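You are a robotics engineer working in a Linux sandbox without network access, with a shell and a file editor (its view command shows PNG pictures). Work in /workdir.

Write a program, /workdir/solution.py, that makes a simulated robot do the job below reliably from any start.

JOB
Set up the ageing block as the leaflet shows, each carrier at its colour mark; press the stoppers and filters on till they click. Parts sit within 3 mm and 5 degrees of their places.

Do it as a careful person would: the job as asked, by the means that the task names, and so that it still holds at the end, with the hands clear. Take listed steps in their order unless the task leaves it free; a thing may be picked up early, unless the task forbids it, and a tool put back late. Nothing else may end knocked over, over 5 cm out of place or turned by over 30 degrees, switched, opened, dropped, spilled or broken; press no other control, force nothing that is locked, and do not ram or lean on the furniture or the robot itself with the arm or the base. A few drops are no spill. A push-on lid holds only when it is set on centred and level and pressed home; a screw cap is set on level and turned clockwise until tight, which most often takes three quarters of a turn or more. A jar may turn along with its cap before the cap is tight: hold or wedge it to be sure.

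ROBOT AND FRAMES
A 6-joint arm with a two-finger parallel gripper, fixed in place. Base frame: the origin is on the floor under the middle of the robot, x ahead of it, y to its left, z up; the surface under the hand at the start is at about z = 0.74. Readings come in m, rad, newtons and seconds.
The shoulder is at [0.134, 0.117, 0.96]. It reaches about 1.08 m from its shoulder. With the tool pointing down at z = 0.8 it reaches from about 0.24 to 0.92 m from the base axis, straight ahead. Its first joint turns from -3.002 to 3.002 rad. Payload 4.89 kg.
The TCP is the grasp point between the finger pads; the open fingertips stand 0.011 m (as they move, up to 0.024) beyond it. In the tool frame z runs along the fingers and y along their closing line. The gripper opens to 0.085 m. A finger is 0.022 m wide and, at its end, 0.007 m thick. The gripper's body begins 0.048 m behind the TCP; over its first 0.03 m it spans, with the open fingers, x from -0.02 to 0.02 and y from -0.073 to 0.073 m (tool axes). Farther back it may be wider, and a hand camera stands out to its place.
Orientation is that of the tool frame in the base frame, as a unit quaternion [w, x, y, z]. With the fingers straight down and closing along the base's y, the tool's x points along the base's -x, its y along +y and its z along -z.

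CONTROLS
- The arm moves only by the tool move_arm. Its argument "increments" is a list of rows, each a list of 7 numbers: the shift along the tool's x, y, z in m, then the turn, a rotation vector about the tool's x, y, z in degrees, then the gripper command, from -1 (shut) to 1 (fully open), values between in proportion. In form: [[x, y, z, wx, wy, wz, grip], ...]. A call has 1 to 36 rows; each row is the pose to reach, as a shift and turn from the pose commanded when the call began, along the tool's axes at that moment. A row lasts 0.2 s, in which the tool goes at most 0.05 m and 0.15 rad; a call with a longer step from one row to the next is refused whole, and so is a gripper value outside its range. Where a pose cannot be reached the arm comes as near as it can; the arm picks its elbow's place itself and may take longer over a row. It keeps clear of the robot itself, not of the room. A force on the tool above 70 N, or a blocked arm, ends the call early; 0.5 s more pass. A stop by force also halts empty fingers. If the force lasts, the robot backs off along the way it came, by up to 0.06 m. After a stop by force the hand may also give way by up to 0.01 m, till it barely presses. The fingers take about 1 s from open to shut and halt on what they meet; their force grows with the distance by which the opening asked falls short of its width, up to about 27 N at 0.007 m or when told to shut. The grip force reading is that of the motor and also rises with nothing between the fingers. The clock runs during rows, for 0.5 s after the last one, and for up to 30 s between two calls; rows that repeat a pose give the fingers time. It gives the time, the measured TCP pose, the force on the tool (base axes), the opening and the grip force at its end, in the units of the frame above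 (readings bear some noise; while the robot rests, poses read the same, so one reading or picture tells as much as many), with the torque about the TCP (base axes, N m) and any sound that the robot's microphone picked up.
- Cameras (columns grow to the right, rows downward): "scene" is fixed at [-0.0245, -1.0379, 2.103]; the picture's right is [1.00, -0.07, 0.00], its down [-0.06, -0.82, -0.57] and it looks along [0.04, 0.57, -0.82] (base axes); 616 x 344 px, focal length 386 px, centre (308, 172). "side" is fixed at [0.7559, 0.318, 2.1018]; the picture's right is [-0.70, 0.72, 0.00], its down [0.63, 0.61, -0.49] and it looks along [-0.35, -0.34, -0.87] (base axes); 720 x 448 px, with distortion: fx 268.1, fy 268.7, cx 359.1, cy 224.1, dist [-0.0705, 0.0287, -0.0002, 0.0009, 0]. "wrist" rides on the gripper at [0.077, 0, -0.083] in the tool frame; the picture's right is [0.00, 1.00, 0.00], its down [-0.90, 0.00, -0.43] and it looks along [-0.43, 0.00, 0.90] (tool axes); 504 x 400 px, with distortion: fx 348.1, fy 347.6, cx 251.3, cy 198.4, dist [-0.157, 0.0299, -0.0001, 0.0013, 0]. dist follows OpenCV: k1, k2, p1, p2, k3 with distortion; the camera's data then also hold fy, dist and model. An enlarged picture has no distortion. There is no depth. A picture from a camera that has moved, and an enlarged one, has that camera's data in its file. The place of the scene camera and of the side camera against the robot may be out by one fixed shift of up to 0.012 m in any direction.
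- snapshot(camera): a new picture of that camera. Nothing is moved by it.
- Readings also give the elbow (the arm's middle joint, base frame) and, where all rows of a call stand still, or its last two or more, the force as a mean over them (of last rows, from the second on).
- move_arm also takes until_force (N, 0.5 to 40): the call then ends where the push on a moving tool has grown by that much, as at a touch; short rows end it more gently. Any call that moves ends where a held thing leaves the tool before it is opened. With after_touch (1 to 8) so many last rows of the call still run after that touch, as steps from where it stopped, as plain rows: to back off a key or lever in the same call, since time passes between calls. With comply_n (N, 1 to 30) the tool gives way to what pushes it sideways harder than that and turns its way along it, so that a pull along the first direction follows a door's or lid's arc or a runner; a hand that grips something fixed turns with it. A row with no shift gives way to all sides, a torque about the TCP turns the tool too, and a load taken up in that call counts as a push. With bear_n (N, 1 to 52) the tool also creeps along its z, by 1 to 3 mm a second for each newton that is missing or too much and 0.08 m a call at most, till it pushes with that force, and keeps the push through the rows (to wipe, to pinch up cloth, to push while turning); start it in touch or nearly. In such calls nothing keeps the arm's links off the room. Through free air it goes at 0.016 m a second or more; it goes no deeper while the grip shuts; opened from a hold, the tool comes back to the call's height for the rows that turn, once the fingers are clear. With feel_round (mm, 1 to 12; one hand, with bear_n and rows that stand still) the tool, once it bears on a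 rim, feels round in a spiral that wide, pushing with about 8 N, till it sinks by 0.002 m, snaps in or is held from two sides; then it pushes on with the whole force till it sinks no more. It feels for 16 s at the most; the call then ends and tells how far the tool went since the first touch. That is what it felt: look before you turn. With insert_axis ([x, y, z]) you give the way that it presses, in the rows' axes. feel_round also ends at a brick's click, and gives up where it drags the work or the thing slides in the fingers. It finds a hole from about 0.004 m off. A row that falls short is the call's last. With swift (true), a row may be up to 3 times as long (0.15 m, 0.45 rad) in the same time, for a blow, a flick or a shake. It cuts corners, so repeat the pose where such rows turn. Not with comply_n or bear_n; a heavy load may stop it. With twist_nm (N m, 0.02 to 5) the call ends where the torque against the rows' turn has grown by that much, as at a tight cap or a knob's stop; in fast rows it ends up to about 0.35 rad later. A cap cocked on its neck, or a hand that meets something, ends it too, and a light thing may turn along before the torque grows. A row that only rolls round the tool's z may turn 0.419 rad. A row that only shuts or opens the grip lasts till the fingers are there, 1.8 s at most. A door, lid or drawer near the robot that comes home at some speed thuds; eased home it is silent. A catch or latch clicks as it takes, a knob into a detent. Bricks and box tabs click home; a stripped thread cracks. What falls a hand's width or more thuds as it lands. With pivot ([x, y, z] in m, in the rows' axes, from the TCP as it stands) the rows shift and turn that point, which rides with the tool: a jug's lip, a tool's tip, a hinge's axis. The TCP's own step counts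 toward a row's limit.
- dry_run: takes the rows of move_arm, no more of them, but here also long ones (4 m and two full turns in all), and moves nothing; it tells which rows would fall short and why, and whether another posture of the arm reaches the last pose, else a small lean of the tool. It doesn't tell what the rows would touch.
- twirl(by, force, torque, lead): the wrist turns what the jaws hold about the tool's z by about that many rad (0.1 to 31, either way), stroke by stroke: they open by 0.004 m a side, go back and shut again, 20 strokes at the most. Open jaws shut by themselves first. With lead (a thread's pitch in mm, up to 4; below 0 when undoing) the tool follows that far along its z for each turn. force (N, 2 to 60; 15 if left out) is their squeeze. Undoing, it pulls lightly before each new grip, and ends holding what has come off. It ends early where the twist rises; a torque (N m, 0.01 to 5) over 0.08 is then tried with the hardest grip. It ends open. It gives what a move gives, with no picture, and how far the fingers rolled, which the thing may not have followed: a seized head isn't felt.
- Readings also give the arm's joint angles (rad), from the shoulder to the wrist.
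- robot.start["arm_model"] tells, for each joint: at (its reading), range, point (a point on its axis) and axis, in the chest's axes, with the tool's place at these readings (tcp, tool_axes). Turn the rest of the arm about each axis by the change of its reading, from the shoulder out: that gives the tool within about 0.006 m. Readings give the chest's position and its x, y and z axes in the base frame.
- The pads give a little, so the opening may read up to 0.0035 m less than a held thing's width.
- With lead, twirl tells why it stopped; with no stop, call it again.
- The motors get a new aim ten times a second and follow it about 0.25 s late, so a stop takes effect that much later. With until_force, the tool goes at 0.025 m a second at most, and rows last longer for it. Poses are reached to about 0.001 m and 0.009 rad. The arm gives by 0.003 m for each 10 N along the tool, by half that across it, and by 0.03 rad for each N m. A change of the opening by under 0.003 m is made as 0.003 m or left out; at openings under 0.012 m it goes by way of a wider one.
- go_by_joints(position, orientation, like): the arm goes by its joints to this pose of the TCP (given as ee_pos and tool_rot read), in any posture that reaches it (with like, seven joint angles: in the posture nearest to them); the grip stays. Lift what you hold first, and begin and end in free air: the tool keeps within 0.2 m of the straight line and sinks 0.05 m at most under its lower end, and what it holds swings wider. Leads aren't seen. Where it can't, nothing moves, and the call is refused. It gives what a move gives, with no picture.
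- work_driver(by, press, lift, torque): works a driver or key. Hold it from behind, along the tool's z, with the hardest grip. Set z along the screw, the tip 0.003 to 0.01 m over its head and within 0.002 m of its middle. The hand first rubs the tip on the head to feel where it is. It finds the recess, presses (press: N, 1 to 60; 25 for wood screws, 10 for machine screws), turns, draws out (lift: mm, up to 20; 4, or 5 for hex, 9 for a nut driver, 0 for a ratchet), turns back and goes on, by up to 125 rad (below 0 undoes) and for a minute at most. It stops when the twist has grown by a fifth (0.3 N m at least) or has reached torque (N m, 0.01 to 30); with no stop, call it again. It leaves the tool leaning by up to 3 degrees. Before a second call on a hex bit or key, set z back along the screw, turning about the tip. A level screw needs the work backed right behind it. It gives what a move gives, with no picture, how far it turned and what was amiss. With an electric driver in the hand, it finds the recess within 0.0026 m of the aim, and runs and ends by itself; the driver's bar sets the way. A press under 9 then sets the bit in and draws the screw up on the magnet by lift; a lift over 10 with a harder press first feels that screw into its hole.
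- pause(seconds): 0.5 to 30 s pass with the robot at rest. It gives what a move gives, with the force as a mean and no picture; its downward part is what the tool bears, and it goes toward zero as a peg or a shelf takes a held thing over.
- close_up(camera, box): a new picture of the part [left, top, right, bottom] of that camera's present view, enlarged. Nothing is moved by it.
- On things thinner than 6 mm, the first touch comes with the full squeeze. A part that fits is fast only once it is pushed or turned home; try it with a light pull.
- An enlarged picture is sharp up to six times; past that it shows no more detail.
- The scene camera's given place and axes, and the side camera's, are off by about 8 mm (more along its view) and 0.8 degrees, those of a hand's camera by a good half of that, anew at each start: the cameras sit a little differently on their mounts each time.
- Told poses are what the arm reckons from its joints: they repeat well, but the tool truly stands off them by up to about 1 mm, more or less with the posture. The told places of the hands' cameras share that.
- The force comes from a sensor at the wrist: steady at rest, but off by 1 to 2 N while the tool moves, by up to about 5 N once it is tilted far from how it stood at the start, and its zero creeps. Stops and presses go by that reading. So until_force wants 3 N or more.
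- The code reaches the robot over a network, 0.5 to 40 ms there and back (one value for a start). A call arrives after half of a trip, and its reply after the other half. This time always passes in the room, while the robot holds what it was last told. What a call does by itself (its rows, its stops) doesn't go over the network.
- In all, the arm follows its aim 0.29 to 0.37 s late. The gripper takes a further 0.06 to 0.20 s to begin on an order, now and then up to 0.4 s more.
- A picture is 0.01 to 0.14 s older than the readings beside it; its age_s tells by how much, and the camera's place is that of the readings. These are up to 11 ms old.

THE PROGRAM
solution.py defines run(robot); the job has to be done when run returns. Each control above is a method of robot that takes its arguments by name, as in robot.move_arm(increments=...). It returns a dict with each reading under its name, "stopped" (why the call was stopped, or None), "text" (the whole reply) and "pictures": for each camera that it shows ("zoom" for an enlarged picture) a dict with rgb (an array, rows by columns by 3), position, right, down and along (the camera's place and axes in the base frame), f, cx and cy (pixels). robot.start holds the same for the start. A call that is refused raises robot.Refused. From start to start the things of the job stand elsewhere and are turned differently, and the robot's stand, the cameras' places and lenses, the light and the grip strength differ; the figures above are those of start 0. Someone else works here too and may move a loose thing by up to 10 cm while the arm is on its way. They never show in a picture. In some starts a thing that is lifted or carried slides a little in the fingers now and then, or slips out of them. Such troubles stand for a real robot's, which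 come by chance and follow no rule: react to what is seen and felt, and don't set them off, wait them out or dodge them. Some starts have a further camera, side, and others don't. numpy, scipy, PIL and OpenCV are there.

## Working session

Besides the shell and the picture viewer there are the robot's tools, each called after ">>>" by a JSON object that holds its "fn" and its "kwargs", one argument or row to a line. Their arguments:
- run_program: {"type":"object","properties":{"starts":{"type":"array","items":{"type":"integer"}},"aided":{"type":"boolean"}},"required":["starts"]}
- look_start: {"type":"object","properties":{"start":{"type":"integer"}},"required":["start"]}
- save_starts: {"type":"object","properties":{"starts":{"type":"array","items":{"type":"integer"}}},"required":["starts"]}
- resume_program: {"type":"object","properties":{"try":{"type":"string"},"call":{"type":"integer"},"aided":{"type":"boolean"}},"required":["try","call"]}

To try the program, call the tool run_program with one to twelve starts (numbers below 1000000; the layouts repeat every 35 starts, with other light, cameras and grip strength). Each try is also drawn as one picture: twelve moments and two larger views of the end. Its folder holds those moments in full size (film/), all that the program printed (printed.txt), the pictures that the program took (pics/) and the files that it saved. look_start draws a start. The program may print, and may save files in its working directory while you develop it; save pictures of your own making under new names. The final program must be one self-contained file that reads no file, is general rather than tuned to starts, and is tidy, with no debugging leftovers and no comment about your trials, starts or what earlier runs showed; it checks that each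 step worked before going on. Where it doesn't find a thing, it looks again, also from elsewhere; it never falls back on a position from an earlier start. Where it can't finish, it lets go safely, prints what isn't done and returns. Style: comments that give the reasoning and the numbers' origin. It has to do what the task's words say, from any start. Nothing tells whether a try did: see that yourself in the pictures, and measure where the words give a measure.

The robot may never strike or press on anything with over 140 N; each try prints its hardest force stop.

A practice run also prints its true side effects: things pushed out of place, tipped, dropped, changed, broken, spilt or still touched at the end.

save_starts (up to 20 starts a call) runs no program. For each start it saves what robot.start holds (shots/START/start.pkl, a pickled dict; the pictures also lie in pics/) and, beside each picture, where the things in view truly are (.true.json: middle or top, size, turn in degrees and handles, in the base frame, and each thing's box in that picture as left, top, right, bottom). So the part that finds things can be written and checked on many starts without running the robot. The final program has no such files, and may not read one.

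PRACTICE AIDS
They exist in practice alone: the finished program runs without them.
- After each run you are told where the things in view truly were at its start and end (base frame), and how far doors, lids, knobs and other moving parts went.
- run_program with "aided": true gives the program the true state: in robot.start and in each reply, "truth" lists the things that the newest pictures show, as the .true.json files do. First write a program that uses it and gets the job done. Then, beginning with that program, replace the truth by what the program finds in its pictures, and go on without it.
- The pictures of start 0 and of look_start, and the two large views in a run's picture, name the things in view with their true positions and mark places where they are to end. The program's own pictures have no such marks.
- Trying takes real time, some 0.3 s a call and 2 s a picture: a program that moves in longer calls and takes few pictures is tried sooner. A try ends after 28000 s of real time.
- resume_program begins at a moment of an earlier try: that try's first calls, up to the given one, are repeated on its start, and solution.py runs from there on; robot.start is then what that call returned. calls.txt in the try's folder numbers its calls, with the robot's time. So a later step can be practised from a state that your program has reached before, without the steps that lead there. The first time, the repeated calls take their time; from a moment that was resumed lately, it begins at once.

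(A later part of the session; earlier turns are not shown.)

```bash
cd /workdir && cat src/a_head.py src/b_arm.py src/c_picture.py
```

```text
"""Sets up the air ageing block as its leaflet shows."""
import functools
import itertools

import cv2
import numpy as np
from scipy import fft, ndimage
from scipy.optimize import least_squares
from scipy.spatial import cKDTree
from scipy.spatial.transform import Rotation

UP = np.array([0.0, 0.0, 1.0])
BENCH = 0.74


# ---------------------------------------------------------------- geometry

def norm(v):
    return np.sqrt((v * v).sum(-1))


def unit(v):
    return v / np.maximum(norm(v), 1e-12)[..., None]


def turn(rotvec):
    return Rotation.from_rotvec(rotvec).as_matrix()


def rotvec(matrix):
    return Rotation.from_matrix(matrix).as_rotvec()


def level(yaw):
    """The level direction at this yaw."""
    return np.stack([np.cos(yaw), np.sin(yaw), np.zeros_like(yaw)], -1)


def frame(axis, side):
    """Axes with z along axis and y as near to side as can be."""
    y = unit(side - (side * axis).sum(-1, keepdims=True) * axis)
    axis = np.broadcast_to(axis, y.shape)
    return np.stack([np.cross(y, axis), y, axis], -1)


def angle(a, b):
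    return np.degrees(np.arccos(np.clip((a * b).sum(-1), -1, 1)))


def grid(*ranges):
    return np.stack(np.meshgrid(*ranges, indexing="ij"), -1).reshape(-1, len(ranges))


def span(low, high, step):
    return np.linspace(low, high, int(np.ceil((high - low) / step - 1e-9)) + 1)


def best_of(found):
    """Of (score, thing) pairs, the one with the highest score."""
    return max(found, key=lambda pair: pair[0])


class Pose:
    """A place and axes (columns)."""

    def __init__(self, at, axes):
        self.at, self.axes = np.asarray(at, float), np.asarray(axes, float)

    @property
    def axis(self):
        return self.axes[:, 2]

    def __call__(self, points):
        return np.asarray(points) @ self.axes.T + self.at

    def __mul__(self, other):
        return Pose(self(other.at), self.axes @ other.axes)

    def inverse(self):
        return Pose(-self.at @ self.axes, self.axes.T)

    def shifted(self, by):
        return Pose(self.at + by, self.axes)

    def nudged(self, step):
        """Shifted by step[:3] and turned by step[3:], both in the outer axes."""
        return Pose(self.at + step[:3], turn(step[3:6]) @ self.axes)


# ---------------------------------------------------------------- the arm's shape

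# Link lengths and joint ranges, worked out from robot.start["arm_model"].
SHOULDER = np.array([0.06, 0.0, 0.96])
UPPER, FORE, SIDE, WRIST, HAND = 0.425, 0.392, 0.134, 0.100, 0.242
# The ranges are narrowed to stay off the ends, the stretched elbow and the wrist's dead points.
JOINT_LOW = np.array([-2.6, -1.2, 0.16, -1.05, 0.45, -2.92])
JOINT_HIGH = np.array([2.6, 1.85, 2.55, 4.3, 2.69, 2.92])


def forward(q):
    """Joint angles (..., 6) -> TCP, tool axes and the chain elbow, wrist 1, wrist 2, wrist 3."""
    q = np.asarray(q, float)
    sin, cos = (lambda a: np.sin(a)[..., None]), (lambda a: np.cos(a)[..., None])
    out, side = level(q[..., 0]), level(q[..., 0] + np.pi / 2)
    fore, pitch = q[..., 1] + q[..., 2], q[..., 1] + q[..., 2] - q[..., 3]
    link = cos(pitch) * out - sin(pitch) * UP
    z = sin(q[..., 4]) * np.cross(side, link) + cos(q[..., 4]) * side
    x = -cos(q[..., 5]) * link - sin(q[..., 5]) * np.cross(z, link)
    elbow = SHOULDER + UPPER * (sin(q[..., 1]) * out + cos(q[..., 1]) * UP)
    first = elbow + FORE * (sin(fore) * out + cos(fore) * UP)
    second = first + SIDE * side
    third = second + WRIST * link
    return third + HAND * z, np.stack([x, np.cross(z, x), z], -1), (elbow, first, second, third)


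def inverse(at, axes):
    """Joint angles (elbow up) for TCP poses, and whether they lie within range."""
    x, z = axes[..., 0], axes[..., 2]
    wrist = at - HAND * z - SHOULDER
    q0 = np.arctan2(wrist[..., 1], wrist[..., 0]) - np.arcsin(SIDE / np.maximum(norm(wrist[..., :2]), SIDE))
    out, side = level(q0), level(q0 + np.pi / 2)
    pitch = np.arctan2(-(z * out).sum(-1), -z[..., 2])
    link = np.cos(pitch)[..., None] * out - np.sin(pitch)[..., None] * UP
    rest = wrist - WRIST * link
    far, high = (rest * out).sum(-1), rest[..., 2]
    bend = np.clip((far ** 2 + high ** 2 - UPPER ** 2 - FORE ** 2) / (2 * UPPER * FORE), -1, 1)
    q2 = np.arccos(bend)
    q1 = np.arctan2(far, high) - np.arctan2(FORE * np.sin(q2), UPPER + FORE * bend)
    q4 = np.arccos(np.clip((z * side).sum(-1), -1, 1))
    q5 = np.arctan2(-(x * np.cross(z, link)).sum(-1), -(x * link).sum(-1))
    q = np.stack([q0, q1, q2, q1 + q2 - pitch, q4, q5], -1)
    return q, ((q > JOINT_LOW) & (q < JOINT_HIGH)).all(-1)


def tip_depth(opening):
    """How far the fingertips stand beyond the TCP: 0.024 shut, 0.011 open, on the links' arc."""
    return np.sqrt(0.057 ** 2 - (opening / 2 - 0.0058) ** 2) - 0.0327


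def finger_boxes(opening):
    """Pads, outer links and knuckles of both fingers as (low, high) corners in the tool frame."""
    half, tip = opening / 2, tip_depth(opening)
    wide = 0.064 + 0.11 * opening
    one = [((-0.011, half, tip - 0.020), (0.011, half + 0.008, tip)),
           ((-0.011, half, tip - 0.038), (0.011, half + 0.012, tip - 0.020)),
           ((-0.018, half + 0.002, tip - 0.056), (0.018, half + 0.028, tip - 0.038)),
           ((-0.020, 0.0, -0.100), (0.020, wide, -0.048))]
    other = [((lo[0], -hi[1], lo[2]), (hi[0], -lo[1], hi[2])) for lo, hi in one]
    return np.array(one + other)


# ---------------------------------------------------------------- pictures

class Picture:
    """A wrist picture without distortion, with its camera's pose and the fingers masked."""

    def __init__(self, data, tool, opening, eye):
        self.rgb = np.ascontiguousarray(data["rgb"])
        self.height, self.width = self.rgb.shape[:2]
        self.f = data["f"]
        # The given centre counts from the picture's corner; indices count from a pixel's middle.
        self.centre = np.array([data["cx"], data["cy"]]) - 0.5
        if "dist" in data:
            lens = np.array([[self.f, 0, self.centre[0]], [0, data["fy"], self.centre[1]], [0, 0, 1]])
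            plain = np.array([[self.f, 0, self.centre[0]], [0, self.f, self.centre[1]], [0, 0, 1]])
            maps = cv2.initUndistortRectifyMap(lens, np.asarray(data["dist"], float), None, plain,
                                               (self.width, self.height), cv2.CV_32FC1)
            self.rgb = cv2.remap(self.rgb, *maps, cv2.INTER_CUBIC, borderMode=cv2.BORDER_REPLICATE)
        axes = np.column_stack([data["right"], data["down"], data["along"]])
        self.told = Pose(data["position"], Rotation.from_matrix(axes).as_matrix())
        self.fields = {}
        self.mount(eye)
        self.open = np.pad(np.ones((self.height - 4, self.width - 4), bool), 2)
        for low, high in finger_boxes(opening):
            self.cover(tool(grid(*zip(low - 0.001, high + 0.001))))

    def mount(self, eye):
        """Corrects the told camera pose by eye, a shift and a turn in the camera's axes."""
        self.camera = self.told * Pose(eye[:3], turn(eye[3:]))

    def cover(self, corners):
        """Leaves out what lies behind the convex thing with these corners."""
        mask = np.zeros(self.open.shape, np.uint8)
        cv2.fillConvexPoly(mask, cv2.convexHull(np.clip(self.project(corners), -9999, 9999).astype(np.int32)), 1)
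        self.open &= mask == 0

    def strike_out(self, lines):
        """Leaves out these lines (each an array of points) and 0.0012 m on both sides of them."""
        mask = np.zeros(self.open.shape, np.uint8)
        for line in lines:
            if ((line - self.camera.at) @ self.camera.axis > 0.03).all():
                pixels = np.clip(np.round(self.project(line)), -9999, 9999).astype(np.int32)
                cv2.polylines(mask, [pixels], False, 1, max(int(0.0024 * self.scale(line.mean(0))), 3))
        self.open &= mask == 0
        self.fields = {}

    def project(self, points):
        local = (points - self.camera.at) @ self.camera.axes
        return local[..., :2] / np.maximum(local[..., 2:], 1e-3) * self.f + self.centre

    def ray(self, pixels):
        plane = (np.asarray(pixels, float) - self.centre) / self.f
        return unit(plane @ self.camera.axes[:, :2].T + self.camera.axes[:, 2])

    def on_level(self, pixels, z):
        """Where the pixels' rays meet the level plane at height z."""
        rays = self.ray(pixels)
        return self.camera.at + rays * ((z - self.camera.at[2]) / np.minimum(rays[..., 2], -1e-3))[..., None]

    def scale(self, point):
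        """Pixels per metre at the point."""
        return self.f / max((point - self.camera.at) @ self.camera.axes[:, 2], 0.02)

    def index(self, pixels):
        """Rows and columns; what falls outside lands on the masked border."""
        return (np.clip(pixels[..., 1] + 0.5, 0, self.height - 1).astype(np.intp),
                np.clip(pixels[..., 0] + 0.5, 0, self.width - 1).astype(np.intp))

    def shows(self, points):
        return self.open[self.index(self.project(points))]

    def smooth(self, blur=1.0):
        if ("smooth", blur) not in self.fields:
            self.fields["smooth", blur] = cv2.GaussianBlur(self.rgb.astype(np.float32), (0, 0), blur)
        return self.fields["smooth", blur]

    def colours(self, points):
        """The colours at those of the points that the picture shows."""
        index = self.index(self.project(points))
        return self.smooth()[index][self.open[index]]

    def edges(self, spread=0):
        """Edge directions as complex numbers: twice the gradient's angle, length up to 1.

        The length saturates so that faint glass counts like a black hole. A spread (pixels)
        widens the edges for a coarse search."""
        if ("edges", spread) not in self.fields:
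            if spread:
                sharp = self.edges()
                soft = cv2.GaussianBlur(np.dstack([sharp.real, sharp.imag]), (0, 0), spread)
                field = (soft[..., 0] + 1j * soft[..., 1]) * np.hypot(1, spread / 1.5)
                field /= np.maximum(1, np.abs(field))
            else:
                field, wide = (((cv2.Sobel(image, -1, 1, 0) + 1j * cv2.Sobel(image, -1, 0, 1)) ** 2).sum(-1) / 64
                               for image in (contrast(self.smooth()), contrast(self.smooth(3.5))))
                grain = self.grain(np.abs(field))
                # A shadow's soft edge is as steep in a blurred picture; only what a sharp one adds counts.
                power = np.maximum(np.sqrt(np.abs(field)) - np.sqrt(np.abs(wide)), 0) ** 2
                floor = np.maximum((0.75 * grain) ** 2, 0.35 * cv2.dilate(power, np.ones((3, 3))))
                field *= power / (power + floor) / (0.75 * np.abs(field) + 1e-9)
            self.fields["edges", spread] = (field * self.open).astype(np.complex64)
        return self.fields["edges", spread]

    def grain(self, power=None):
        """The slope (grey levels a pixel) below which an edge can't be told from the grain."""
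        if "grain" not in self.fields:
            if power is None:
                self.edges()
            else:
                self.fields["grain"] = float(np.clip(4.5 * np.sqrt(np.percentile(power[self.open], 30)), 1.2, 5))
        return self.fields["grain"]


def contrast(rgb):
    """Brightness and two colour differences; colour is weighted up, since shadows have none."""
    mix = np.array([[0.33, 0.9, -0.4], [0.34, -0.9, -0.4], [0.33, 0.0, 0.8]], np.float32)
    return rgb @ mix


def sample(image, pixels):
    """Bilinear samples at an (n, m, 2) array of pixels."""
    pixels = pixels.astype(np.float32)
    return cv2.remap(image, pixels[..., 0], pixels[..., 1], cv2.INTER_LINEAR, borderMode=cv2.BORDER_REPLICATE)


def trace(picture, points, tangents):
    """Outline points in a picture, with their unit normals there."""
    pixels = picture.project(points)
    along = unit(picture.project(points + 1e-4 * tangents) - pixels)
    return pixels, np.stack([-along[..., 1], along[..., 0]], -1)


def agreement(picture, points, tangents, spread):
    """From -1 to 1 for each outline point: how well an edge of the picture runs along there."""
    pixels, normals = trace(picture, points, tangents)
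    return (picture.edges(spread)[picture.index(pixels)] * (normals[..., 0] - 1j * normals[..., 1]) ** 2).real


def nearest_edges(picture, pixels, normals, reach):
    """For each outline point the offset (pixels) of the likeliest edge across it, and a weight."""
    steps = np.arange(-np.ceil(reach) - 2, np.ceil(reach) + 2.1, 0.5)
    line = pixels[:, None] + steps[None, :, None] * normals[:, None]
    along = np.stack([normals[:, 1], -normals[:, 0]], -1)[:, None]
    rows = [contrast(sample(picture.smooth(0.8), line + k * along)) for k in (-1.5, 0, 1.5)]
    mean = sum(rows) / 3
    slope = norm(mean[:, 2:] - mean[:, :-2])
    askew = norm(rows[2] - rows[0])[:, 1:-1] / 3
    middle, before, after = slope[:, 1:-1], slope[:, :-2], slope[:, 2:]
    peak = (middle >= before) & (middle > after) & (askew[:, 1:-1] < 0.6 * middle)
    peak &= picture.open[picture.index(line[:, 2:-2])]
    strength = peak * middle ** 2 / (middle ** 2 + (1.5 * picture.grain()) ** 2)
    best = (strength * middle ** 0.25 * np.exp(-(steps[2:-2] / reach) ** 2)).argmax(1)
    pick = np.arange(len(pixels)), best
    bow = np.minimum(before[pick] - 2 * middle[pick] + after[pick], -1e-6)
    return steps[2:-2][best] + np.clip(0.25 * (before[pick] - after[pick]) / bow, -0.25, 0.25), strength[pick]


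def fit_outline(outline, leeway, pictures, reaches, noise=0.0004):
    """Fits parameters so that an outline falls on the pictures' edges (Gauss-Newton).

    outline(x, picture) gives points, tangents and which are in sight; x starts at 0 and is held
    there with the deviations in leeway. reaches (m) say how far edges are sought in each round.
    Returns x, its deviations and the share of the outline that lies on edges in each picture."""
    leeway = np.asarray(leeway, float)
    x, free = np.zeros(len(leeway)), np.flatnonzero(leeway)
    deviation, shares = leeway.copy(), np.zeros(len(pictures))
    for reach in reaches:
        slopes, offsets, weights, widths = [], [], [], []
        for k, picture in enumerate(pictures):
            points, tangents, seen = outline(x, picture)
            seen = seen & picture.shows(points)
            shares[k] = 0
            if seen.sum() < 8:
                continue
            pixels, normals = trace(picture, points[seen], tangents[seen])
            scale = picture.scale(points[seen].mean(0))
            width = max(reach * scale, 1.5)
            offset, weight = nearest_edges(picture, pixels, normals, width)
            shares[k] = np.mean(weight * (np.abs(offset) < max(0.0006 * scale, 1.2)))
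            slope = np.empty((len(pixels), len(free)))
            for column, j in enumerate(free):
                moved = outline(x + 1e-5 * (np.arange(len(x)) == j), picture)[0]
                slope[:, column] = ((picture.project(moved[seen]) - pixels) * normals).sum(1) / 1e-5
            spread = np.hypot(noise * scale, 0.7)
            slopes.append(slope / spread), offsets.append(offset / spread)
            weights.append(weight), widths.append(np.full(len(offset), 0.35 * width / spread))
        if not slopes:
            break
        slope, offset, weight, width = map(np.concatenate, (slopes, offsets, weights, widths))
        step, prior = np.zeros(len(free)), leeway[free] ** -2.0
        for loosen in (3, 2, 1, 1, 1):
            robust = weight / (1 + ((offset - slope @ step) / (loosen * width)) ** 2) ** 2
            normal = slope.T @ (slope * robust[:, None]) + np.diag(prior)
            step = np.linalg.solve(normal, slope.T @ (robust * offset) - prior * x[free])
        x[free] += step
        deviation[free] = np.sqrt(np.diag(np.linalg.inv(normal)))
    return x, deviation, shares


def circle(centre, radius, count):
    """Points and tangents of a level circle."""
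    turns = (np.arange(count) + 0.5) * 2 * np.pi / count
    return np.asarray(centre) + radius * level(turns), level(turns + np.pi / 2)


def polyline(corners, step):
    """Points and tangents along straight stretches, short of their corners."""
    points, tangents = [], []
    for a, b in zip(np.array(corners[:-1], float), np.array(corners[1:], float)):
        count = max(int(round(norm(b - a) / step)), 1)
        points.append(a + (b - a) * ((np.arange(count) + 0.5) / count)[:, None])
        tangents.append(np.tile(unit(b - a), (count, 1)))
    return np.vstack(points), np.vstack(tangents)


def rectangle(x0, x1, y0, y1, z, step):
    return polyline([(x0, y0, z), (x1, y0, z), (x1, y1, z), (x0, y1, z), (x0, y0, z)], step)


def joined(curves):
    return tuple(np.concatenate(column) for column in zip(*curves))
```

```bash
cd /workdir && cat src/d_shapes.py src/e_world.py
```

```text
# ---------------------------------------------------------------- the things' shapes
# All sizes were measured on enlarged pictures of the parts.

class Fixture:
    """The block or a board: boxes to keep clear of, and the outline of its level top."""

    def __init__(self, name, top, boxes, holes):
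        self.name, self.top, self.holes = name, top, np.array(holes)
        self.boxes = [np.array(box) for box in boxes]
        (x0, y0, _), (x1, y1, _) = self.boxes[0]
        self.points, self.tangents = joined(
            [rectangle(x0, x1, y0, y1, 0, 0.005)]
            + [circle((x, 0, 0), radius, max(int(2200 * radius), 12)) for x, radius in holes])
        # Every edge that it has, as lines of points.
        self.lines = [circle((x, 0, 0), radius, 24)[0][np.arange(25) % 24] for x, radius in holes]
        for box in self.boxes:
            corners = grid(*box.T)
            self.lines += [corners[[a, b]] for a, b in itertools.combinations(range(8), 2) if a ^ b in (1, 2, 4)]

    def outline(self, pose):
        return pose(self.points), self.tangents @ pose.axes.T, np.ones(len(self.points), bool)


# A fixture's origin is the middle of its top, x along its holes, with the small hole at +x.
BLOCK = Fixture("ageing block", 0.797,
                [((-0.115, -0.03, -0.057), (0.115, 0.03, 0)), ((-0.13, -0.055, -0.057), (0.13, 0.055, -0.045))],
                [(-0.082, 0.0168), (-0.022, 0.0168), (0.038, 0.0168), (0.090, 0.0031)])
TUBE_BOARD = Fixture("tube board", 0.778,
                     [((-0.1, -0.025, -0.03), (0.1, 0.025, 0)), ((-0.105, -0.13, -0.038), (0.105, 0.04, -0.03))],
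                     [(-0.07, 0.017), (0.0, 0.017), (0.07, 0.017)])
CARRIER_BOARD = Fixture("carrier board", 0.778,
                        [((-0.125, -0.02, -0.03), (0.125, 0.02, 0)), ((-0.13, -0.13, -0.038), (0.13, 0.04, -0.03))],
                        [(-0.10, 0.0125), (-0.03, 0.0125), (0.04, 0.0125), (0.105, 0.0031)])
BOARD = 0.008


class Kind:
    """A part that is round about its z axis; z points up when it sits in the block.

    solids: stacked cylinders (from z, to z, radius). rims: circles that show (z, radius).
    rests: how it can rest on a level top (tilt in degrees, height of its middle).
    leans: the same where one end is on something else.
    handles: the heights on its axis at which the fingers may take it, the best first.
    seat: how high its middle sits over the block's top. sink: how far it slides in to get there.
    sure: the least score of match() in close views that shows it to be there.
    give: how much narrower it gets in the grip."""

    def __init__(self, name, solids, rims, rests, handles, seat, sink, sure,
                 leans=(), cone=None, plates=None, coloured=None, give=0.0, glass=False, clicks=False):
        self.name, self.solids, self.rests, self.leans, self.handles = name, np.array(solids), rests, list(leans), handles
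        self.seat, self.sink, self.sure, self.give, self.glass, self.clicks = seat, sink, sure, give, glass, clicks
        self.half = self.solids[:, 1].max()
        self.radius = self.solids[:, 2].max()
        self.plates, self.circles = plates, rims
        self.rims = joined([circle((0, 0, z), r, int(np.clip(2400 * r, 12, 36))) for z, r in rims])
        # The side lines, as height, radius and slope; where they lie depends on the line of sight.
        self.sides = np.array([(z, r, 0) for low, high, r in solids if high - low > 0.005
                               for z in span(low + 0.0015, high - 0.0015, max(0.002, (high - low) / 24))])
        if cone is not None:
            (z, r), (dz, dr) = cone[0], np.subtract(cone[1], cone[0])
            self.sides = np.vstack([self.sides, [(z + k * dz, r + k * dr, dr / dz) for k in span(0.1, 0.9, 0.16)]])
        coloured = solids if coloured is None else coloured
        self.inner = np.vstack([circle((0, 0, z), 0.7 * r, 6)[0] for low, high, r in coloured
                                for z in span(low + 0.0015, high - 0.0015, 0.012)])
        self.outer = np.vstack([circle((0, 0, z), r + 0.005, 12)[0] for low, high, r in coloured
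                                for z in span(low, high, 0.012)]
                               + [circle((0, 0, z), r, 6)[0] for low, high, r in coloured for z in (low - 0.005, high + 0.005)])

    def outline(self, pose, camera):
        """Points and tangents of the edges, and which of them the part leaves in sight."""
        eye = pose.inverse()(camera)
        toward, far = np.arctan2(eye[1], eye[0]), np.hypot(eye[0], eye[1])
        # The rims are turned toward the camera, so that the part's own spin doesn't count.
        spin = np.column_stack([level(toward), level(toward + np.pi / 2), UP])
        curves = [(self.rims[0] @ spin.T, self.rims[1] @ spin.T)]
        z, r, slope = self.sides.T
        for sign in (-1, 1):
            out = level(toward + sign * np.arccos(np.clip((r + slope * (eye[2] - z)) / max(far, 1e-6), -1, 1)))
            curves.append((r[:, None] * out + z[:, None] * UP, unit(UP + slope[:, None] * out)))
        if self.plates is not None:
            curves.append(self.plates)
        points, tangents = joined(curves)
        seen = ~self.hides(points, eye)
        if self.glass:
            # A tube's two ends show through the glass; the far side of its band only from above.
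            seen |= (np.abs(points[:, 2]) > self.half - 0.001) | (unit(eye - self.half * UP)[2] > 0.6)
        # An edge that runs along the line of sight shows no direction.
        seen &= np.abs((unit(eye - points) * tangents).sum(1)) < 0.985
        return pose(points), tangents @ pose.axes.T, seen

    def surround(self, pose, camera):
        """Points inside the part's coloured stretches, and points that show just beside them."""
        eye = pose.inverse()(camera)
        beside = ~self.hides(self.outer + 0.2 * unit(self.outer - eye), eye, -0.0025)
        return pose(self.inner), pose(self.outer[beside])

    def hides(self, points, eye, inset=0.0003):
        """Whether the lines from points to eye (both in the part's frame) pass through the part."""
        way = eye - points
        rise = np.where(np.abs(way[:, 2]) < 1e-9, 1e-9, way[:, 2])
        closest = -(points[:, :2] * way[:, :2]).sum(1) / np.maximum((way[:, :2] ** 2).sum(1), 1e-12)
        hidden = np.zeros(len(points), bool)
        for low, high, radius in self.solids:
            a, b = (low + inset - points[:, 2]) / rise, (high - inset - points[:, 2]) / rise
            first, last = np.maximum(np.minimum(a, b), 0), np.minimum(np.maximum(a, b), 1)
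            at = np.clip(closest, first, last)
            hidden |= (first < last) & (norm(points[:, :2] + at[:, None] * way[:, :2]) < radius - inset)
        return hidden

    def spheres(self):
        """Centres and radii of spheres that about fill the part."""
        return np.array([(0, 0, z, r) for low, high, r in self.solids
                         for z in span(min(low + r, (low + high) / 2), max(high - r, (low + high) / 2), 0.012)])


def specimen_outline():
    """The upper ends and the necks of the two dumb-bell strips that hang on a carrier."""
    half = [(0.0068, 0.003), (0.0068, -0.010), (0.003, -0.021), (0.003, -0.039)]
    line = [(-x, z) for x, z in half[::-1]] + half
    return joined([polyline([(x, y, z) for x, z in line], 0.003) for y in (-0.0085, 0.0085)])


THERMOMETER = Kind("thermometer",
                   solids=[(-0.0435, -0.0405, 0.001), (-0.0405, 0.0315, 0.002), (0.0315, 0.0435, 0.0145)],
                   rims=[(-0.0435, 0.0007), (0.0315, 0.0141), (0.0433, 0.0138)], cone=[(-0.0435, 0.0007), (-0.0405, 0.002)],
                   rests=[(81, 0.009)], leans=[(75, 0.005), (87, 0.0125)], handles=[0.0375, 0.012],
                   seat=-0.001, sink=0.045, sure=0.36)
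TUBE = Kind("tube", solids=[(-0.055, 0.055, 0.016)],
            rims=[(-0.0545, 0.0156), (0.046, 0.0161), (0.051, 0.0161), (0.0552, 0.016)],
            rests=[(0, 0.055), (90, 0.016)], leans=[(40, 0.052), (52, 0.046), (64, 0.038), (77, 0.028)],
            handles=[0.040, 0.022, 0.0, -0.022, -0.040], seat=0.010, sink=0.045, sure=0.68, glass=True)
CARRIER = Kind("carrier", solids=[(-0.075, -0.072, 0.012), (-0.072, 0.075, 0.004)],
               rims=[(-0.072, 0.012), (0.047, 0.004), (0.061, 0.004), (0.0753, 0.003)],
               rests=[(0, 0.075), (93, 0.009)], handles=[0.060, 0.045], seat=0.034, sink=0.107, sure=0.62,
               plates=specimen_outline(), coloured=[(-0.035, 0.003, 0.009), (0.047, 0.061, 0.004)])
STOPPER = Kind("stopper", solids=[(-0.014, 0.0, 0.0128), (0.0, 0.014, 0.018)],
               rims=[(-0.014, 0.0046), (-0.0118, 0.0126), (0.0, 0.018), (0.014, 0.018), (0.014, 0.0046)],
               rests=[(0, 0.014), (70, 0.016), (90, 0.018), (180, 0.014)], handles=[0.007],
               seat=0.066, sink=0.057, sure=0.72, give=0.005, clicks=True)
FILTER = Kind("filter", solids=[(-0.012, 0.002, 0.008), (0.002, 0.012, 0.012)],
              rims=[(-0.012, 0.0045), (-0.012, 0.0079), (0.0022, 0.0119), (0.0118, 0.0118), (0.0126, 0.0096)],
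              rests=[(0, 0.012), (74, 0.011), (90, 0.012), (180, 0.012)], handles=[0.007],
              seat=0.109, sink=0.013, sure=0.9, clicks=True)


def tilted(tilt, yaw):
    """Axes whose z leans by tilt (degrees) toward yaw (rad)."""
    return turn(yaw * UP) @ turn([0, np.radians(tilt), 0])


class Part:
    """A loose part; its pose is None while it is held or lost."""

    def __init__(self, kind, pose=None):
        self.kind, self.pose = kind, pose
        self.hue, self.placed = None, False

    def __str__(self):
        return self.kind.name


class Socket:
    """A hole in the block, the hue of its mark and the parts that sit there, by kind."""

    def __init__(self, name, x):
        self.name, self.x = name, x
        self.hue, self.parts = None, {}

    def seat(self, block, kind):
        return Pose(block([self.x, 0, kind.seat]), block.axes)

# ---------------------------------------------------------------- room to move

@functools.lru_cache(64)
def hand_spheres(opening):
    """Spheres (centre in the tool frame, radius) that cover the hand; the fingers come first."""
    half, tip = opening / 2, tip_depth(opening)
    finger = [(x, half + y, tip, 0.0) for x in (-0.0105, 0.0105) for y in (0.0, 0.007)]
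    finger += [(x, half + r, tip - back, r) for x in (-0.007, 0.0, 0.007)
               for back, r in ((0.004, 0.004), (0.011, 0.004), (0.019, 0.005), (0.029, 0.006))]
    finger += [(x, half + 0.014, tip - 0.049, 0.014) for x in (-0.005, 0.005)]
    finger += [(0.0, y, z, 0.021) for y in (0.022, 0.043 + 0.11 * opening) for z in (-0.067, -0.087)]
    body = [(0.0, 0.0, -0.068, 0.021)] + [(0.0, 0.0, z, 0.043) for z in span(-0.27, -0.105, 0.03)]
    body += [(0.083, 0.0, -0.095, 0.023), (0.055, 0.0, -0.11, 0.012)]
    body += [(-0.043, y, z, 0.017) for y in (-0.009, 0.009) for z in (-0.09, -0.11)]
    return np.array(finger + [(x, -y, z, r) for x, y, z, r in finger] + body)


FINGER_SPHERES = 44


def arm_spheres(q):
    """Centres and radii of spheres over the wrist and the forearm."""
    elbow, first, second, third = forward(q)[2]
    links = [(second, third, (-0.2, 0.2, 0.6), 0.045), (first, second, (-0.1, 0.3, 0.65), 0.048),
             (first, elbow, (0.12, 0.25, 0.4, 0.6), 0.045)]
    return (np.stack([a + (b - a) * share for a, b, shares, _ in links for share in shares], -2),
            np.array([radius for _, _, shares, radius in links for _ in shares]))


class World:
    """What is known to stand on the bench."""

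    CELL = 0.008

    def __init__(self):
        self.fixtures, self.parts = {}, []
        self.cloud, self.clutter, self.bench_colour = None, None, None
        self.corner = np.array([-0.4, -1.4, BENCH])

    def move_block(self, pose):
        """What sits in the block goes along with it."""
        step = pose * self.fixtures.get(BLOCK, pose).inverse()
        self.fixtures[BLOCK] = pose
        for part in self.parts:
            if part.placed:
                part.pose = step * part.pose

    def solids(self, skip=(), boards=True):
        """Each solid's pose and half sizes: three for a box, radius and half height if round."""
        for fixture, pose in self.fixtures.items():
            for low, high in fixture.boxes[:2 if boards or fixture is BLOCK else 1]:
                yield Pose(pose((low + high) / 2), pose.axes), (high - low) / 2
        for part in self.parts:
            if part not in skip and part.pose is not None:
                for low, high, radius in part.kind.solids:
                    yield (Pose(part.pose((low + high) / 2 * UP), part.pose.axes),
                           np.array([radius, (high - low) / 2]))
                if part.kind.plates is not None:
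                    yield Pose(part.pose(-0.035 * UP), part.pose.axes), np.array([0.011, 0.035])

    def gaps(self, points, skip=(), within=0.09, boards=True):
        """Distances from points to the nearest known thing, the bench top aside."""
        flat = points.reshape(-1, 3)
        gap = np.full(len(flat), within)
        low, high = flat.min(0, initial=9) - within, flat.max(0, initial=-9) + within
        for pose, half in self.solids(skip, boards):
            if (pose.at + norm(half) < low).any() or (pose.at - norm(half) > high).any():
                continue
            near = np.flatnonzero((np.abs(flat - pose.at) < norm(half) + within).all(1))
            local = np.abs((flat[near] - pose.at) @ pose.axes)
            if len(half) == 2:
                local = np.stack([np.hypot(local[:, 0], local[:, 1]), local[:, 2]], 1)
            over = local - half
            gap[near] = np.minimum(gap[near], norm(np.maximum(over, 0)) + np.minimum(over.max(1), 0))
        return gap.reshape(points.shape[:-1])

    def clutter_gaps(self, points):
        """Distances from points to whatever else the stereo pictures showed."""
        if self.clutter is None:
            return np.ones(points.shape[:-1])
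        cells = (points.reshape(-1, 3) - self.corner) / self.CELL - 0.5
        return ndimage.map_coordinates(self.clutter, cells.T, order=1, mode="nearest").reshape(points.shape[:-1])

    def set_clutter(self, points):
        """Takes all beneath these points as solid."""
        shape = (225, 350, 70)
        cells = np.floor((points - self.corner) / self.CELL).astype(int)
        cells = cells[((cells >= 0) & (cells < shape)).all(1)]
        top = np.full(shape[:2], -1)
        np.maximum.at(top, (cells[:, 0], cells[:, 1]), cells[:, 2])
        # Plain faces give no points, and the fingers hide the tops of tall things: gaps of
        # 0.04 m are closed, and of 0.13 m between what stands over 0.16 m high.
        top = np.maximum(ndimage.grey_closing(top, size=5), ndimage.grey_closing(np.where(top > 20, top, -1), size=17))
        free = np.arange(shape[2]) > top[..., None]
        self.clutter = None
        if not free.all():
            self.clutter = ((ndimage.distance_transform_edt(free) - 0.5) * self.CELL).astype(np.float32)

    def room(self, q, opening, skip=(), load=None):
        """The least clearance of the fingers and of the rest of the robot at joint angles q (n, 6).

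        load: spheres of a held part, in the tool frame; they count with the rest."""
        at, axes, _ = forward(q)
        spheres = hand_spheres(opening) if load is None else np.vstack([hand_spheres(opening), load])
        links, link_radii = arm_spheres(q)
        centres = np.concatenate([at[:, None] + spheres[:, :3] @ axes.transpose(0, 2, 1), links], 1)
        radii = np.concatenate([spheres[:, 3], link_radii])
        gap = np.minimum(self.gaps(centres, skip, within=0.08), centres[..., 2] - BENCH) - radii
        other = self.clutter_gaps(centres) - radii
        # The stereo points are only good to some 8 mm, so fingers may come that much nearer.
        return (np.minimum(gap, other + 0.008)[:, :FINGER_SPHERES].min(1),
                np.minimum(gap, other)[:, FINGER_SPHERES:].min(1))

    def in_sight(self, points, camera, skip=(), clutter=True):
        """Whether no known thing stands between each point and the camera (glass doesn't count)."""
        skip = list(skip) + [part for part in self.parts if part.kind.glass]
        steps = np.concatenate([span(0.004, 0.06, 0.004), span(0.066, 0.2, 0.007)])
        line = points[..., None, :] + steps[:, None] * unit(camera - points)[..., None, :]
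        clear = self.gaps(line, skip, within=0.002).min(-1) > 0
        # Clutter is mapped coarsely, so only what lies well inside it counts as hidden.
        return clear & (self.clutter_gaps(line[..., 6::2, :]).min(-1) > -0.003) if clutter else clear

    def strike_out(self, picture):
        """Takes the fixtures' edges out of a picture, so that no part is fitted to them."""
        picture.strike_out([pose(line) for fixture, pose in self.fixtures.items() for line in fixture.lines])
        return picture

    def taken(self, part, pose):
        """Whether the part at this pose would run through another one."""
        others = World()
        others.parts = [other for other in self.parts if other is not part and not other.placed]
        return others.gaps(pose(part.kind.spheres()[:, :3])).min() < 0.001

    def floors(self, place):
        """The heights on which something at this place may rest."""
        low = float(self.floor(place))
        return sorted({low, max(low, float(self.floor(place, 0)))})

    def floor(self, points, box=1):
        """The height under each point of the bench or a fixture's base (box 1) or top (box 0)."""
        height = np.full(np.shape(points)[:-1], BENCH)
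        for fixture, pose in self.fixtures.items():
            low, high = fixture.boxes[box]
            local = pose.inverse()(points)[..., :2]
            height = np.where(((local > low[:2]) & (local < high[:2])).all(-1), fixture.top + high[2], height)
        return height
```

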